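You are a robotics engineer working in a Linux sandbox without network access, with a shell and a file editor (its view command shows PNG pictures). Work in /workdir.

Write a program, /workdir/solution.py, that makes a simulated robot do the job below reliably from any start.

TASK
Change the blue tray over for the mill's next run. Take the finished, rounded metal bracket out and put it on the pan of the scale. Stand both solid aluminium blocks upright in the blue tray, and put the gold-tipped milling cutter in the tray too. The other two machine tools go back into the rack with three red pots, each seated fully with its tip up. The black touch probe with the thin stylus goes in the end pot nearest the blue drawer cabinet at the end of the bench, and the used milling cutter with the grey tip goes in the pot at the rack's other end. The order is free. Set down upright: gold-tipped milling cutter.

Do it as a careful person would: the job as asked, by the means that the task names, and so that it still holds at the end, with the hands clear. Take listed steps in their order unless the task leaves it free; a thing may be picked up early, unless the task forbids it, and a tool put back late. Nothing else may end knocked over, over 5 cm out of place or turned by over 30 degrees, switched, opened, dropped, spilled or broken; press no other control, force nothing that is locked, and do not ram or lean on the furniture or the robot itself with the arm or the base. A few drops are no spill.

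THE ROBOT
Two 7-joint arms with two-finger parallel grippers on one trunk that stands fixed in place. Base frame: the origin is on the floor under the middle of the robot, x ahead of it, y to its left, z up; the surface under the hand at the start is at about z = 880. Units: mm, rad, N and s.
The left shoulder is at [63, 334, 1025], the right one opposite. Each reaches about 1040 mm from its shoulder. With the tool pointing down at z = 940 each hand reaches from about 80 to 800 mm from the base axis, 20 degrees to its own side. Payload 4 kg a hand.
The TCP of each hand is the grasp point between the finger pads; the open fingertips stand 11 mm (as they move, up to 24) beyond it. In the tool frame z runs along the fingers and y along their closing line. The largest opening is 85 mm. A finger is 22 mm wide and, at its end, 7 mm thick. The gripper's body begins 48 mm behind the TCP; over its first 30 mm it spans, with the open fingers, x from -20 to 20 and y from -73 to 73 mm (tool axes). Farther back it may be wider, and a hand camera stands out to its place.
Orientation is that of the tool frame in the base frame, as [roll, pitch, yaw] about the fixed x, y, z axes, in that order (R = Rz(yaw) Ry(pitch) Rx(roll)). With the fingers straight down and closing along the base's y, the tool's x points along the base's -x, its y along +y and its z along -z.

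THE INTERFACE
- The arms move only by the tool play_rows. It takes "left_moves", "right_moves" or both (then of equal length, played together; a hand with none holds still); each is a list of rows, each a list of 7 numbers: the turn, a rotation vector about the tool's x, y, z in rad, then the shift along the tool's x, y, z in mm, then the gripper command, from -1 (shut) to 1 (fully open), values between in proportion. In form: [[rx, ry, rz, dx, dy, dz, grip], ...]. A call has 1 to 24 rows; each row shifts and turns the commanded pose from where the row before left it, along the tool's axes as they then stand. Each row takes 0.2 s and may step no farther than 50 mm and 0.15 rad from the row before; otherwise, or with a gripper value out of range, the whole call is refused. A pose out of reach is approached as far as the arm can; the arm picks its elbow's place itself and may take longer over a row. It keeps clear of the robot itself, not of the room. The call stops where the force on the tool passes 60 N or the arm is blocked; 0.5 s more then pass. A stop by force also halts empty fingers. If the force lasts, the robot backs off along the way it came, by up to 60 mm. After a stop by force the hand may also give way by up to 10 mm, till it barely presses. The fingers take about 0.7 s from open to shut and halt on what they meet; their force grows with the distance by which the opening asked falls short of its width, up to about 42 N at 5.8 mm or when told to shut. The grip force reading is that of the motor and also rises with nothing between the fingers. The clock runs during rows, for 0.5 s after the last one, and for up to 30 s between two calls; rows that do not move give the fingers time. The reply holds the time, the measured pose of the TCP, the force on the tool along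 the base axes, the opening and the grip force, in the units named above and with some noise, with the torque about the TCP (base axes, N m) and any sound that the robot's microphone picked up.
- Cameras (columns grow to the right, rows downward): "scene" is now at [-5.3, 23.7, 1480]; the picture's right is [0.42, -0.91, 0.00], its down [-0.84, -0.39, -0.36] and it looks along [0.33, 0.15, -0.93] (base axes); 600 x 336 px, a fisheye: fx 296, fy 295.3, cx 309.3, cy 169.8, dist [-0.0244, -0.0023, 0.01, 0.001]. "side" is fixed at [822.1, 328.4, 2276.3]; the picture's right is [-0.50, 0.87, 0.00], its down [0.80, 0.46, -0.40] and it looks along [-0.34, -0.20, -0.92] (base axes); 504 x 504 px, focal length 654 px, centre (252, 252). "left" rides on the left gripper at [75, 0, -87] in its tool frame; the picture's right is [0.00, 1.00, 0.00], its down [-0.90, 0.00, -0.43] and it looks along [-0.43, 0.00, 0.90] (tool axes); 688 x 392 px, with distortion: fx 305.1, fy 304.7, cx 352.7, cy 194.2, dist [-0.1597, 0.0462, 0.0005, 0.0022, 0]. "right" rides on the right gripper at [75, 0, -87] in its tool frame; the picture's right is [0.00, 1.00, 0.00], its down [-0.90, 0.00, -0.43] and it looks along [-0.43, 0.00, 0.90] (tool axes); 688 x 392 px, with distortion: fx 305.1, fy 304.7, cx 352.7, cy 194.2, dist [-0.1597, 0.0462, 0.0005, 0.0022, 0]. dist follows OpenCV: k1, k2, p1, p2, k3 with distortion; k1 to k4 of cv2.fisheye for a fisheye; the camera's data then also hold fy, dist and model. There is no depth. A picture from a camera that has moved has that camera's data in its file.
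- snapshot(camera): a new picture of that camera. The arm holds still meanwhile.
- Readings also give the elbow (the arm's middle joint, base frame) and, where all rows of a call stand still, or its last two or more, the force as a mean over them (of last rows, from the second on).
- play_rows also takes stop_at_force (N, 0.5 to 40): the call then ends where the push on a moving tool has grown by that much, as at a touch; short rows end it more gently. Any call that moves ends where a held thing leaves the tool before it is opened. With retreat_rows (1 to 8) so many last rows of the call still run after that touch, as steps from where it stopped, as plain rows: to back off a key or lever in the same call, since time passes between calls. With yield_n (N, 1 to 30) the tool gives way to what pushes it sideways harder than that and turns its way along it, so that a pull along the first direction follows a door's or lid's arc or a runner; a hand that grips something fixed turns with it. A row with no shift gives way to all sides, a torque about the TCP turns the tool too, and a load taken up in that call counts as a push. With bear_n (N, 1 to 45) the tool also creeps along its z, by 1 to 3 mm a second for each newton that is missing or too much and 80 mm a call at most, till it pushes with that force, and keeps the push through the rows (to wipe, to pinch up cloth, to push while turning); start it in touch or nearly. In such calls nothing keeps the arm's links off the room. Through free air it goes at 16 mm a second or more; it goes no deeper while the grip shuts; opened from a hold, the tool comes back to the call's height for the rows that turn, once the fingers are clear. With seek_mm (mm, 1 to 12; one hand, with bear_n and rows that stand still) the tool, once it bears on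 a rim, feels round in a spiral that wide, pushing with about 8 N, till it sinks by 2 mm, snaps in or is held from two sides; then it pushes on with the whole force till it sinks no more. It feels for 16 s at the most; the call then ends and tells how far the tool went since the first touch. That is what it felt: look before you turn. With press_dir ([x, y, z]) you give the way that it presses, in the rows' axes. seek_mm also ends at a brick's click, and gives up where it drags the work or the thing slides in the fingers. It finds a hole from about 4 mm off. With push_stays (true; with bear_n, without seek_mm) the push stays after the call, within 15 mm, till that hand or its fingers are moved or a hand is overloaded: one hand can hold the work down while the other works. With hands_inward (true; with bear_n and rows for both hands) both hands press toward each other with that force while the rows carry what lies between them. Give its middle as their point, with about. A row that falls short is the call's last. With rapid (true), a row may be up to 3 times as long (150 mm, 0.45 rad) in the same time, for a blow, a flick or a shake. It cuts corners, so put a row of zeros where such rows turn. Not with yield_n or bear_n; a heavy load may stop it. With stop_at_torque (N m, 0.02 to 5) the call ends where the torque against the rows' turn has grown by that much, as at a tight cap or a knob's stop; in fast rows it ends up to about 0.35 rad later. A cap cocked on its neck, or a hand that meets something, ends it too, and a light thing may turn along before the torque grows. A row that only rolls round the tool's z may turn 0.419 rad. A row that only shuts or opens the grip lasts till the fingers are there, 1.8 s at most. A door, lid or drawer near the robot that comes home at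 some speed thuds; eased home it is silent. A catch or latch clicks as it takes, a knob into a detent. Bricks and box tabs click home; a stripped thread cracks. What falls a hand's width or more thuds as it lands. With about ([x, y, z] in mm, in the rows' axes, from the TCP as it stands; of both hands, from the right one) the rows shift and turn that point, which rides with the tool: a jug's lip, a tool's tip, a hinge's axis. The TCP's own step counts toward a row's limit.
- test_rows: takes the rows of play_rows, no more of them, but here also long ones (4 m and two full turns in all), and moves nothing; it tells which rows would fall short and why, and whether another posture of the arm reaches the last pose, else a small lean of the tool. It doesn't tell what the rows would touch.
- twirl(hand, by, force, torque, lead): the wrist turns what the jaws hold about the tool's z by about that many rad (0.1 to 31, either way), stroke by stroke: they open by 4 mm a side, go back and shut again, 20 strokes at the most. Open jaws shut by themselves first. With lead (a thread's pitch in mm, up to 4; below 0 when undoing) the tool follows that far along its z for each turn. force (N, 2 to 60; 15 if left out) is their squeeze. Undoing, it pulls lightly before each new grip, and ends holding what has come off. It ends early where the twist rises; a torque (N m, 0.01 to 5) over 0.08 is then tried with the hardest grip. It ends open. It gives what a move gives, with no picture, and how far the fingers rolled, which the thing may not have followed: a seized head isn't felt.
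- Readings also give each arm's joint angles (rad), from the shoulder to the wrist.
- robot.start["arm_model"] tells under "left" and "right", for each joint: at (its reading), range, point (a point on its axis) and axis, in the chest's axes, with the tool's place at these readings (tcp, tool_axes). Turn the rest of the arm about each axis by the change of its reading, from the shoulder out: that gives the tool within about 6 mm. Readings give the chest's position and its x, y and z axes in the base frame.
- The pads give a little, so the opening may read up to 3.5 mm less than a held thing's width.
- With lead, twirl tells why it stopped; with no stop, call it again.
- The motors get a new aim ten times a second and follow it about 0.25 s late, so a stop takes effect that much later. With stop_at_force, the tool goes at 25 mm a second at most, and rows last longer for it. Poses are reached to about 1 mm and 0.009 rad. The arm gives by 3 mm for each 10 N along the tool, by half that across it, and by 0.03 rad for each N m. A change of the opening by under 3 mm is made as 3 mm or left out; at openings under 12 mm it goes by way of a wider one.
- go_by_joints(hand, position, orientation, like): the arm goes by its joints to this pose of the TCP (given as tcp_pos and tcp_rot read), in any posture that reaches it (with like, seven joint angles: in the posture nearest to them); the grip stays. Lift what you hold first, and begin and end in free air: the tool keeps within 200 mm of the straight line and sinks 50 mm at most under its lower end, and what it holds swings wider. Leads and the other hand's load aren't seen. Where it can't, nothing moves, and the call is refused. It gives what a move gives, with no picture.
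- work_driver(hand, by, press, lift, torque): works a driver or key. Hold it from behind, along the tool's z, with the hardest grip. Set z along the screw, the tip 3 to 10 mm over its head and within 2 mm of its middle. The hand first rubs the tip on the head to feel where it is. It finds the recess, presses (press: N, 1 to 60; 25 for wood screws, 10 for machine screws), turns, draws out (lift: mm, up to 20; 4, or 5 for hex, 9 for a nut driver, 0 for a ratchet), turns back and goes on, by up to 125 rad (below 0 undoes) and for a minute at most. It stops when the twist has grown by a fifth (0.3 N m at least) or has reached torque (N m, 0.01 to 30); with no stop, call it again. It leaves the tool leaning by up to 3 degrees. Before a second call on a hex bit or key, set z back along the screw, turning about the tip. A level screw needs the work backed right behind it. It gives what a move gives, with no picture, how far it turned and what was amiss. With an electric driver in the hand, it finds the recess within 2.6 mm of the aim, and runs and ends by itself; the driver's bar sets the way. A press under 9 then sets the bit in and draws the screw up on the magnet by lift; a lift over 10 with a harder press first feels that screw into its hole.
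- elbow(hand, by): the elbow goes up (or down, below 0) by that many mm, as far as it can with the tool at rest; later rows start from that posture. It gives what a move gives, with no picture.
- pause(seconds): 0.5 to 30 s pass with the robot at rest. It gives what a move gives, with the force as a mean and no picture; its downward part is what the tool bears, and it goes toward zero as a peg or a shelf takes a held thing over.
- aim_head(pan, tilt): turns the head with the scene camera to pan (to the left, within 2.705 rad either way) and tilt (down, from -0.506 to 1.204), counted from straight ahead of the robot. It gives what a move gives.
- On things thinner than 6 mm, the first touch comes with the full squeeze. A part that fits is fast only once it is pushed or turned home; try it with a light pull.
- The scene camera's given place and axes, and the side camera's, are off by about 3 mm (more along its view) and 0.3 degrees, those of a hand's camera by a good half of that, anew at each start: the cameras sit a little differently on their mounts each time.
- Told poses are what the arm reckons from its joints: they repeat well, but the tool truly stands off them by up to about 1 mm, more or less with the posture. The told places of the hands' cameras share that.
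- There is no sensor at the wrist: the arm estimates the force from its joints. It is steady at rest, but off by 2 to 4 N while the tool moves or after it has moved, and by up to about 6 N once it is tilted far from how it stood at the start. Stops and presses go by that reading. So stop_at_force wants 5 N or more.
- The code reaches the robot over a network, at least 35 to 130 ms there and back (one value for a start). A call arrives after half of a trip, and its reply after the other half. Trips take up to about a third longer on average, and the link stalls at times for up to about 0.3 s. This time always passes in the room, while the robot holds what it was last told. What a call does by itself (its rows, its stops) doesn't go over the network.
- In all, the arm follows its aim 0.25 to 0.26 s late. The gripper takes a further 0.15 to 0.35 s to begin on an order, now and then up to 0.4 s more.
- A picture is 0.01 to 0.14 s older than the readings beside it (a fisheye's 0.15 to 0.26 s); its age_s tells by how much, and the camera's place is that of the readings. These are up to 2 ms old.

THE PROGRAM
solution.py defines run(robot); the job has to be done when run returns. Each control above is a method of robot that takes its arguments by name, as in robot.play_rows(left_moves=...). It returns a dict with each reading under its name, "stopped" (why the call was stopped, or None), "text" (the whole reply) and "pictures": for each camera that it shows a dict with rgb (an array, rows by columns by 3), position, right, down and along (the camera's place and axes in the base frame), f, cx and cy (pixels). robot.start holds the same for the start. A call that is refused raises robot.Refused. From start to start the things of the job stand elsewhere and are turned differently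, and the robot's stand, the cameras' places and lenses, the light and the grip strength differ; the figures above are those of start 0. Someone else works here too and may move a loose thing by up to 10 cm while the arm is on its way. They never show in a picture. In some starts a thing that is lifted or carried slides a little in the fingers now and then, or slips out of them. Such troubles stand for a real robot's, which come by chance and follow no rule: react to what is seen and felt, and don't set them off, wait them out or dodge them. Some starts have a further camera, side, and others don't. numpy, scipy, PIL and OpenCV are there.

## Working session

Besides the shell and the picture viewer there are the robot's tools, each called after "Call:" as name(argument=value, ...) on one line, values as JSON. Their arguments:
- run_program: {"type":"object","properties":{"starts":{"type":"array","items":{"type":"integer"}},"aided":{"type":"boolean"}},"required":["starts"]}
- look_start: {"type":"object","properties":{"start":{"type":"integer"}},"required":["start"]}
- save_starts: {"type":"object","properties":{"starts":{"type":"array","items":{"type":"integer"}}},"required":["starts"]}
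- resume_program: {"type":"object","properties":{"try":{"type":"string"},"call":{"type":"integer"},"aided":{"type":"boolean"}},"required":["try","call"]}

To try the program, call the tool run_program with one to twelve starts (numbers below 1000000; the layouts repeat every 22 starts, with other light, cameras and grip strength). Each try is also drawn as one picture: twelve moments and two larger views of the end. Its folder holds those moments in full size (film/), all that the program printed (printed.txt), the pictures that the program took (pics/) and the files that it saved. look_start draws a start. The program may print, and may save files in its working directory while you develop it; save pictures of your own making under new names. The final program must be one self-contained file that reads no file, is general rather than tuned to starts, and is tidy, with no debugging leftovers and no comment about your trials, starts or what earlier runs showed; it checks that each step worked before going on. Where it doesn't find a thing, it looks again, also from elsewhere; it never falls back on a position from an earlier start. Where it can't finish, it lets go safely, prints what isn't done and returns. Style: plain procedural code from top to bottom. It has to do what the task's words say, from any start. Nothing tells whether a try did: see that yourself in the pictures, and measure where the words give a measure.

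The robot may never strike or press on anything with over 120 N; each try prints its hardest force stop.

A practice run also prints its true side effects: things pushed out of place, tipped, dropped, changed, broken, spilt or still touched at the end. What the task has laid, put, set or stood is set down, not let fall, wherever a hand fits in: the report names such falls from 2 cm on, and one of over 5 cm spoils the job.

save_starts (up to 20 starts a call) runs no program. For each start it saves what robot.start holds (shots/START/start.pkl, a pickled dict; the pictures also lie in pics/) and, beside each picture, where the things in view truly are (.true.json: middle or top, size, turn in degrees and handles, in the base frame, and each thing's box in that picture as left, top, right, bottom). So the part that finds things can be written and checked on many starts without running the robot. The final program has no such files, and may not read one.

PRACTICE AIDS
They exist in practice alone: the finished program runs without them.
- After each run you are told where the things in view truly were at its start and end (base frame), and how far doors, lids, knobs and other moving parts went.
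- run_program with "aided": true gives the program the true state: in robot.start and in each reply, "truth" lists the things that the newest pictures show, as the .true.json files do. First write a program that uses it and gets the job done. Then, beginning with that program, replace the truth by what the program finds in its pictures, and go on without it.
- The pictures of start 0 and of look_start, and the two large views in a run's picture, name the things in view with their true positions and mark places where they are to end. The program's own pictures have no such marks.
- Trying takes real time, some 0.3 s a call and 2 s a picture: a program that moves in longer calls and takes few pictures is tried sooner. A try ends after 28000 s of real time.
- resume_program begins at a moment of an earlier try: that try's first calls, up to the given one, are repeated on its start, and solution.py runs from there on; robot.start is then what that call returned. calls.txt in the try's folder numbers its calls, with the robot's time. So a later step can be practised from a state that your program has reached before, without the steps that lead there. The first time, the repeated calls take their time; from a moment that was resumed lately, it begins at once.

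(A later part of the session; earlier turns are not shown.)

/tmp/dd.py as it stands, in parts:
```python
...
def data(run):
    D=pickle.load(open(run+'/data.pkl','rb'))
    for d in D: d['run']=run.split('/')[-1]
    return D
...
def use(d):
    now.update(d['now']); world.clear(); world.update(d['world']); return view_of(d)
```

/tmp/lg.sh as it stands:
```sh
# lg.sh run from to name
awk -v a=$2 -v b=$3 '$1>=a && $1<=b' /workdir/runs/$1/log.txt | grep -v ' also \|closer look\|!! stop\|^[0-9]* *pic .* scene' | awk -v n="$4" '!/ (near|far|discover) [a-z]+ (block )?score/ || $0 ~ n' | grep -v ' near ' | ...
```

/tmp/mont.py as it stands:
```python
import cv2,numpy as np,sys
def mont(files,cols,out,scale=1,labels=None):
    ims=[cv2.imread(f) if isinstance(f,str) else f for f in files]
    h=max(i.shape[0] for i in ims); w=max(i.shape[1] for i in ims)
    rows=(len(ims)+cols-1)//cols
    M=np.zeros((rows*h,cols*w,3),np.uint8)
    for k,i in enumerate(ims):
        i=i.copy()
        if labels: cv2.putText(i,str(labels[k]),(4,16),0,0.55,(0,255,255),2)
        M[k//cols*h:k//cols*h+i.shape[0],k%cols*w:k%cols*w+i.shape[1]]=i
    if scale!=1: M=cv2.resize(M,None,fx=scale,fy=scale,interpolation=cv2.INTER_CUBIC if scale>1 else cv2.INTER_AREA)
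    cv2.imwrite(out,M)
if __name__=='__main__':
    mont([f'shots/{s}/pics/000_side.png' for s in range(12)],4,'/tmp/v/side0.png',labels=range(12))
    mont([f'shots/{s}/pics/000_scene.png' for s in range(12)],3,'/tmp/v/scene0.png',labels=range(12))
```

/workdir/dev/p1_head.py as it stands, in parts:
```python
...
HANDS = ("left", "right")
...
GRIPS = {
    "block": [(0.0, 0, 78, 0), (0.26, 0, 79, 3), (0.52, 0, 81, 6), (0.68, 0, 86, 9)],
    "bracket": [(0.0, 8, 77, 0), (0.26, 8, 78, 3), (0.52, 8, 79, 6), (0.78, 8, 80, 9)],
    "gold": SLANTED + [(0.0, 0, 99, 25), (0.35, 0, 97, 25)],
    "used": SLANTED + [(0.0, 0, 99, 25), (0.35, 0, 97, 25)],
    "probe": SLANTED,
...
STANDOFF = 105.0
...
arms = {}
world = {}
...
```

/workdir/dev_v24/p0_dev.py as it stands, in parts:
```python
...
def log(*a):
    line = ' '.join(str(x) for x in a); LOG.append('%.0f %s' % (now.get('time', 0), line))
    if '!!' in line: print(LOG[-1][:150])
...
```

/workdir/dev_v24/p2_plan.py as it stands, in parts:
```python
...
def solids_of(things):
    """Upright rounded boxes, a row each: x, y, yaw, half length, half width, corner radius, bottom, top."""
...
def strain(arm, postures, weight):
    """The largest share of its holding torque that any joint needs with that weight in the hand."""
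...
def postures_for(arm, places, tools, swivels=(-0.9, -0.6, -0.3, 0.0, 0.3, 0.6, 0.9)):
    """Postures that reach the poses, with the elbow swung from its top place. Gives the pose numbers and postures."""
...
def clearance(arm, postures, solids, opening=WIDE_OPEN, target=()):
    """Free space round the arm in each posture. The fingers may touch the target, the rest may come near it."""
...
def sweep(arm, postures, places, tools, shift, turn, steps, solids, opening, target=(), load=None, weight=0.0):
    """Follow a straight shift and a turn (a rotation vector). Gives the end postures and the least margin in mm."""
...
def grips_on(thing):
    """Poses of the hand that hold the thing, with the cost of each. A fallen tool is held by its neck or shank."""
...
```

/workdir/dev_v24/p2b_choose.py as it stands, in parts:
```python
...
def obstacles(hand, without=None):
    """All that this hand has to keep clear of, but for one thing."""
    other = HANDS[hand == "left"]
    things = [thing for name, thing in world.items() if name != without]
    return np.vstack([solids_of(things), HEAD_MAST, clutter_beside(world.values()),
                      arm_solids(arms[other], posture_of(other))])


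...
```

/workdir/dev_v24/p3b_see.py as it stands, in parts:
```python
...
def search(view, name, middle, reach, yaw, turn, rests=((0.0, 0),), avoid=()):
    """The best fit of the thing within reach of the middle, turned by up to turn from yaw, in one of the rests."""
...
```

```bash
cd /workdir; cat > /tmp/np1.py <<'EOF'
exec(open('/tmp/dd.py').read())
import time
D = data('/workdir/runs/026_start615')
d = [d for d in D if d['cam'] == 'scene' and 505 < d['now']['time'] < 522][-1]
use(d)
for n, t in world.items(): print(n, t['pose'].round(2))
name = 'second block'; thing = world[name]
for hand in HANDS:
    arm, solids = arms[hand], obstacles(hand, name)
    places, tools, costs = grips_on(thing); back = STANDOFF * tools[:, :, 2]
    grip, above = postures_for(arm, places - back, tools)
    holding, margin = sweep(arm, above, (places - back)[grip], tools[grip], back[grip], np.zeros(3), 4, solids, 85., solids_of([thing]))
    s = strain(arm, holding, 24.5); cl = clearance(arm, holding, solids, 85., solids_of([thing]))
    for g in np.unique(grip):
        k = grip == g; print(hand, g, GRIPS['block'][g // 2][0], g % 2, 'margin', margin[k].max().round(), 'clear', cl[k].max().round(), 'strain', s[k].min().round(2), s[k][margin[k] > 0].min().round(2) if (margin[k] > 0).any() else '')
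EOF
python3 /tmp/np1.py
```

```text
Traceback (most recent call last):
  File "/tmp/np1.py", line 4, in <module>
    d = [d for d in D if d['cam'] == 'scene' and 505 < d['now']['time'] < 522][-1]
        ~~~~~~~~~~~~~~~~~~~~~~~~~~~~~~~~~~~~~~~~~~~~~~~~~~~~~~~~~~~~~~~~~~~~~~^^^^
IndexError: list index out of range
```

```bash
cd /workdir; sed -i "s/505 < d\['now'\]\['time'\] < 522/499 < d['now']['time'] < 522/; s/d = \[d for d in D if d\['cam'\] == 'scene' and .*/d = D[[i for i, d in enumerate(D) if d['tag'] == 'look_closely gold' and d['now']['time'] > 520][0]]/" /tmp/np1.py; sed -i "s/^use(d)/use(d); now.update({h + '_joint angles': rest_posture(h) for h in HANDS})/" /tmp/np1.py; python3 /tmp/np1.py
```

```text
scale [620.16 278.4  880.     0.     0.     0.  ]
tray [ 597.22 -250.45  880.      1.61    0.      0.  ]
rack [ 291.97 -246.91  880.      1.57    0.      0.  ]
gold [ 295.16 -253.32  893.      0.      0.      0.  ]
probe [ 290.27 -368.05  893.      1.04    0.     -0.  ]
first block [ 602.17 -349.4   884.     -3.11    0.      0.  ]
second block [625.64 -11.12 880.    -0.83   0.     0.  ]
used [ 289.82 -127.49  893.     -1.05    0.     -0.  ]
bracket [618.83 220.68 985.     1.04   0.     0.  ]
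left 2 0.26 0 margin 50.0 clear 50.0 strain 1.09 1.09
left 4 0.52 0 margin 1.0 clear 33.0 strain 0.91 0.98
left 6 0.68 0 margin -36.0 clear 0.0 strain 0.83 
right 2 0.26 0 margin 50.0 clear 50.0 strain 1.13 1.13
right 4 0.52 0 margin 2.0 clear 33.0 strain 1.08 1.08
right 6 0.68 0 margin -36.0 clear 0.0 strain 1.06 
```

```bash
cd /workdir; cat /tmp/pl.py; cat dev/layouts.py; cat > /tmp/mv.py <<'EOF'
import glob, re, numpy as np
for f in sorted(glob.glob('/workdir/runs/0[12][0-9]_*/log.txt')):
    r = f.split('/')[3]
    if int(r[:3]) not in (14, 16, 19, 21, 26, 20, 23, 17, 25): continue
    last = {}; held = None
    for l in open(f):
        w = l.split()
        if len(w) < 2: continue
        if w[1] == '==': cur = ' '.join(w[2:4]) if w[3] == 'block' else w[2]
        if w[1] == 'shut': last[cur] = 'held'
        m = re.search(r'(far|discover) ((?:first |second )?\w+) score (\S+) share \S+ \[(.*?)\]', l)
        if m and float(m.group(3)) > 0.45 and m.group(2) != 'rack':
            n = m.group(2); p = np.array(m.group(4).split(), float)
            if n in last and not isinstance(last[n], str) and np.linalg.norm(p[:2] - last[n][:2]) > 25 and int(r[:3]) in (14, 16, 19, 21, 26): print(r, w[0], n, last[n][:2].round(), (p - last[n])[[0, 1, 3]].round(1))
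            last[n] = p
EOF
python3 /tmp/mv.py
```

```text
import sys; sys.path.insert(0,'/tmp')
from dd import *
import json,time
exec(open('/workdir/dev/p5_job.py').read())
exec(os.environ.get('X','')) if (os:=__import__('os')) else 0
def layout(n):
    tr={}
    for f in glob.glob(f'/workdir/shots/{n}/pics/*.true.json'):
        j=json.load(open(f)); j=j if isinstance(j,list) else j['things']
        for t in j: tr[(t['name'],tuple(np.round(t.get('centre',t.get('top')))))]=t
    return list(tr.values())
def start_world(n):
    d=[d for r in sorted(glob.glob('/workdir/runs/01[49]_*')) if int(r.split('start')[1])%22==n for d in [data(r)]][0]
    return next(x['world'] for x in d if x['tag'].startswith('look_closely b') or x['tag'].startswith('look_closely f'))
if __name__=='__main__':
  W=pickle.load(open('/tmp/worlds.pkl','rb')) if os.path.exists('/tmp/worlds.pkl') else None
  if W is None:
    W={}
    for r in sorted(glob.glob('/workdir/runs/01[2469]_*')):
        n=int(r.split('start')[1])%22
        w=[x['world'] for x in data(r) if len(x['world'])==9]
        if w: W[n]=w[0]
    pickle.dump(W,open('/tmp/worlds.pkl','wb')); print(sorted(W))
  out={}
  for n in sorted(W)[int(sys.argv[1])::2]:
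    world.clear(); world.update(W[n]); line=''; t0=time.time(); out[n]=(dict(world),[])
    for h in HANDS: now[h+'_joint angles']=rest_posture(h)
    for _ in range(12):
        p=next_transfer()
        if not p: break
        r=p['route']; out[n][1].append((p['name'],r))
        line+=' %s%s%s %d m%d|'%(p['name'][:2],p['hand'][0],'*' if r[-1,2]==BENCH else '',r[1,2]-BENCH,p['merit'])
        world[p['name']]=make_thing(kind_of(p['name']),*r[-1])
    print(n,line,[k for k in ORDER if not is_home(k)] or '','%.0fs'%(time.time()-t0),flush=True)
  pickle.dump(out,open('/tmp/plans%s.pkl'%sys.argv[1],'wb'))
import sys; sys.path.insert(0,'/workdir/dev')
import numpy as np
from cam import truth
def world_of(tr):
    W={}; nb=0; pots={}
    for t in tr:
        n=t['name']; p=np.array(t.get('centre',t.get('top'))[:2],float); y=np.radians(t.get('yaw',0)); z=t.get('foot_top_z',[880])[0]
        def put(k,kind,yaw): W[k]=dict(kind=kind,xy=p,yaw=yaw,z=float(z))
        if n=='milled bracket': put('bracket','bracket',y-np.pi)
        elif n=='aluminium block': nb+=1; put(f'block{nb}','block',y)
        elif n=='parts scale pan': put('scale','scale',y-np.pi/2)
        elif n=='parts tray': W['tray']=dict(kind='tray',xy=p,yaw=y,z=880.)
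        elif n=='touch probe': put('probe','probe',0)
        elif n=='used milling cutter': put('used','used',0)
        elif n=='gold-tipped milling cutter': put('gold','gold',0)
        elif 'rack pot' in n: pots[n[0]]=p
    if len(pots)==2: W['rack']=dict(kind='rack',xy=(pots['l']+pots['r'])/2,yaw=np.pi/2,z=880.)
    if 'tray' not in W and 'bracket' in W: W['tray']=dict(kind='tray',xy=W['bracket']['xy'].copy(),yaw=np.radians(92),z=880.)
    return W
def layout(s): return world_of(truth(s%22))
014_start201 218 first block [293. 274.] [-62.2  -7.2  -0. ]
014_start201 319 second block [450. 241.] [ -2.4 -25.8   0. ]
014_start201 341 second block [448. 215.] [ 2.3 25.5  0. ]
014_start202 138 second block [424. 217.] [ 141.2 -136.9    0.4]
014_start202 461 second block [566.  77.] [28.8 59.2 -0. ]
014_start204 174 first block [279.  76.] [71.7 59.1  0. ]
014_start205 193 first block [320. 252.] [47.1 71.9  0.1]
014_start208 180 first block [330. 118.] [ 9.6 86.7  0. ]
019_start301 244 second block [254. 112.] [42.  60.6  0. ]
019_start301 1028 used [236. -67.] [27.7 17.3  0. ]
019_start301 1172 used [236. -51.] [27.4  1.6  0. ]
019_start301 1292 used [236. -58.] [28.   7.8  0. ]
021_start508 233 first block [420.  54.] [-13.3  65.4   0.1]
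021_start511 249 first block [365.  45.] [-20.8 -83.6  -0. ]
026_start615 508 second block [545.  25.] [ 80.7 -35.6   0. ]
026_start617 410 first block [468.  16.] [-27.7 -53.8  -0.4]
026_start619 249 second block [449. 233.] [-80.9  22.1  -0.1]
026_start621 523 first block [ 576. -196.] [48.6 18.9 -0.1]
026_start621 523 second block [572.   3.] [61.3 12.9 -0.1]
026_start621 535 tray [566. -97.] [66.6 11.  -0. ]
026_start623 183 bracket [530. 557.] [25.5  6.4 -0. ]
```

```bash
cd /workdir; sh /tmp/lg.sh 021_start510 240 262 probe | grep -v ' pic '; sh /tmp/lg.sh 026_start619 515 535 probe | grep -v ' pic '; sh /tmp/lg.sh 026_start617 380 392 probe | grep -v ' pic '; grep ' == probe\| shut \| hoist\|down ' runs/026_start617/log.txt | awk '$1>740' | sed 's/  */ /g; s/stopped in row.*/STOP/' | cut -c1-100
```

```text
244 down [717.5 136.6 965.7] F [1.1, -1.4, 2.8] w 85.0 0.0 
247 shut [717.1 136.8 965.4] F [-2.0, 1.0, 3.2] w 42.9 43.2 
249 move [716.9 136.7 1045.8] F [0.4, -2.1, -7.3] w 42.9 43.4 
254 move [391.7 -272.8 1047. ] F [1.2, 1.6, -3.4] w 39.4 0.8 
254 !! lost probe [391.16 -271.97 961.6 -2.09 -0. 0. ]
256 open [391.3 -272.9 1045.7] F [1.8, 1.5, -2.2] w 64.4 0.2 
260 far probe score 0.63 share 1.00 [387.17 -266.57 910.6 -2.09 0.12 -0.33]
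516 move [553.4 255.2 1044.3] F [1.0, -1.2, -10.3] w 42.3 44.4 
523 move [238.3 -221.9 1044.2] F [0.4, 0.3, -7.3] w 42.3 44.5 
523 load probe score 0.43 share 0.92 [239.53 -222.17 959.93 -2.62 0. 0. ]
523 tip probe score 0.82 share 1.00 [236.63 -219.35 959.93 -2.62 -0.01 -0.03]
525 move [238.4 -222.6 1029.5] F [0.2, -0.6, -7.7] w 42.3 44.8 
526 move [237.4 -221.8 1030.8] F [-0.2, -0.8, -8.1] w 42.3 44.3 
528 move [238.3 -222.3 1023. ] F [0.3, -1.3, 1.2] w 41.6 0.1 STOP6 the force on the tool 
528 !! lost probe [239.94 -223.04 938.74 -2.62 0.01 0.01]
529 open [237.3 -222.4 1022.5] F [0.1, -1.6, 1.2] w 63.7 0.0 
533 far probe score 0.58 share 1.00 [240.22 -223.4 893. -2.62 0. -0. ]
380 down [635.1 193.9 965. ] F [0.4, -1.1, 0.7] w 85.2 0.0 
382 shut [635.1 193.1 965.2] F [0.2, -3.4, 0.2] w 42.8 26.7 
385 move [635.5 194.1 1089.4] F [-2.1, -2.1, -9.9] w 38.8 26.8 
389 move [402.7 -82.6 1090.7] F [1.8, 1.1, 0.2] w 0.0 21.7 STOP15 the held thing left th
389 !! lost probe [403.56 -82.1 1005.5 -1.55 -0. 0.01]
390 open [402.4 -82.9 1090.5] F [1.1, 0.9, -1.5] w 63.5 0.1 
767 == probe right neck [0, 0, 0] [ 0. 0. 110. 0.] merit 36
786 down [513.5 33.1 960.1] F [-1.4, -1.2, 2.8] w 52.8 0.0 STOP
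822 == probe left neck [0, 0, 0] [ 0. 0. 110. 0.] merit 36
843 down [515.1 35.8 962.2] F [0.9, -0.1, 0.6] w 53.2 0.4 STOP
857 == probe right neck [2, 0, 0] [ 0. 0. 110. 0.] merit 32
878 down [517.4 35.5 960.3] F [0.1, -0.5, 2.0] w 53.2 0.0 STOP
893 == probe left neck [2, 0, 0] [ 0. 0. 110. 0.] merit 32
913 down [519.7 37.9 960.9] F [1.1, -0.2, 0.9] w 53.5 0.2 STOP
927 == probe left shank [4, 0, 1] [ 0. 0. 110. 0.] merit 33
949 down [527.3 38.2 961.3] F [1.8, 0.1, -0.9] w 53.5 0.2 STOP
963 == probe left neck [2, 2, 0] [ 0. 0. 110. 0.] merit 34
983 down [523.3 32.5 950.5] F [1.0, -1.3, 0.5] w 53.5 0.3 STOP
997 == probe right neck [2, 2, 0] [ 0. 0. 110. 0.] merit 31
1016 down [520.8 29.9 949.5] F [-1.4, -1.5, 0.5] w 53.2 0.0 STOP
1028 == probe right neck [3, 2, 0] [ 0. 0. 110. 0.] merit 31
1049 down [525. 31. 951.8] F [0.7, -0.1, 1.5] w 53.2 0.2 STOP
1062 == probe right neck [3, 0, 0] [ 0. 0. 110. 0.] merit 30
1084 down [524.1 38.1 960.4] F [-0.1, -0.8, 2.0] w 53.2 0.8 STOP
1098 == probe right neck [0, 0, 0] [ 0. 0. 110. 0.] merit 29
1119 down [515. 33.2 954.5] F [-0.6, -2.1, 0.6] w 53.5 0.1 STOP
1132 == probe left neck [0, 0, 0] [ 0. 0. 110. 0.] merit 27
1154 down [515.9 33.5 960.1] F [2.3, -1.6, 1.4] w 53.2 0.1 STOP
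1168 == probe left neck [0, 1, 1] [ 0. 0. 110. 0.] merit 26
1189 down [507.5 46.3 970.7] F [0.7, 0.7, 0.3] w 53.5 0.1 STOP
1204 == probe right shank [4, 2, 0] [ 0. 0. 110. 0.] merit 28
1226 down [526.4 32.7 945.7] F [1.5, 0.5, 1.3] w 53.2 0.1 STOP
1228 shut [526.8 31.4 948. ] F [1.1, 0.8, 4.2] w 41.2 26.7 
1232 hoist [ 526.8 33.3 1055.2] F [0.2, 0.5, -9.6] w 40.8 26.8 
1264 == probe right lean 0.62 [ 323.4 -58.8 966. 241.1 -270.8 893. 1. ] merit 22
1293 down [407.5 152.7 965.2] F [2.1, 1.1, -1.4] w 85.2 0.0 
1296 shut [408.5 153.6 965.6] F [3.6, 3.5, -0.9] w 43.2 26.9 
```

```bash
cd /workdir/dev; ls -la; wc -l p*.py; cat build.sh final.sh; cat /tmp/ed.py
```

```text
total 256
drwxr-xr-x  2 agent agent  4096 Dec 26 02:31 .
drwxr-xr-x 14 agent agent  4096 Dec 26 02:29 ..
-rw-r--r--  1 agent agent  4634 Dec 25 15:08 aid1.py
-rw-r--r--  1 agent agent  1322 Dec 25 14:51 base0.py
-rw-r--r--  1 agent agent   189 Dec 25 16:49 build.sh
-rw-r--r--  1 agent agent  1988 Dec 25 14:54 cam.py
-rw-r--r--  1 agent agent  1114 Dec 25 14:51 ex1.py
-rw-r--r--  1 agent agent  1850 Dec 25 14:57 ex2.py
-rw-r--r--  1 agent agent  1109 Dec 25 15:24 ex3.py
-rw-r--r--  1 agent agent  3244 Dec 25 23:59 ex_pinch.py
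-rw-r--r--  1 agent agent   453 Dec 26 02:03 final.sh
-rw-r--r--  1 agent agent  1051 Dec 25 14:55 kin.py
-rw-r--r--  1 agent agent  1133 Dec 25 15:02 layouts.py
-rw-r--r--  1 agent agent  3413 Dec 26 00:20 p0_dev.py
-rw-r--r--  1 agent agent  7355 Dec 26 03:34 p1_head.py
-rw-r--r--  1 agent agent 24722 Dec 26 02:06 p2_plan.py
-rw-r--r--  1 agent agent  6318 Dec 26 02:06 p2b_choose.py
-rw-r--r--  1 agent agent  1815 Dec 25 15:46 p3_truth.py
-rw-r--r--  1 agent agent  6586 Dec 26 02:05 p3a_looks.py
-rw-r--r--  1 agent agent 13599 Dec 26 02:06 p3b_see.py
-rw-r--r--  1 agent agent  9817 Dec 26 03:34 p3c_find.py
-rw-r--r--  1 agent agent  3266 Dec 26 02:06 p4_move.py
-rw-r--r--  1 agent agent 11581 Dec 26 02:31 p5_job.py
-rw-r--r--  1 agent agent  1866 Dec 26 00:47 p8_drop.py
-rw-r--r--  1 agent agent   688 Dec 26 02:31 p8b_drop.py
-rw-r--r--  1 agent agent   377 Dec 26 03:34 p9_dev.py
-rw-r--r--  1 agent agent 81942 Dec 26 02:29 solution_final_v24.py
   45 p0_dev.py
  157 p1_head.py
  468 p2_plan.py
  137 p2b_choose.py
   47 p3_truth.py
  108 p3a_looks.py
  233 p3b_see.py
  199 p3c_find.py
   67 p4_move.py
  254 p5_job.py
   29 p8_drop.py
   16 p8b_drop.py
    9 p9_dev.py
 1769 total
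cd /workdir/dev; cat p1_head.py p0_dev.py p2_plan.py p2b_choose.py p3a_looks.py p3b_see.py p4_move.py p3c_find.py p5_job.py p9_dev.py > ../solution.py; python3 -m py_compile ../solution.py
cd /workdir/dev
python3 - <<'PY'
import re
src = ''.join(open('/workdir/dev/' + f + '.py').read() for f in 'p1_head p2_plan p2b_choose p3a_looks p3b_see p4_move p3c_find p5_job'.split())
src = ''.join(l for l in src.splitlines(True) if not l.rstrip().endswith('# DEV'))
src = re.sub(r'\n{4,}', '\n\n\n', src).rstrip() + '\n'
open('/workdir/solution.py', 'w').write(src)
PY
python3 -m py_compile ../solution.py; python3 /tmp/lint.py /workdir/solution.py
import os; os.chdir('/workdir/dev')
def sub(f,a,b):
    s=open(f).read(); assert s.count(a)==1,(f,a,s.count(a)); open(f,'w').write(s.replace(a,b))
def cut(f,a,b,new):
    s=open(f).read(); i=s.index(a); j=s.index(b,i) if b else len(s); open(f,'w').write(s[:i]+new+s[j:])
```

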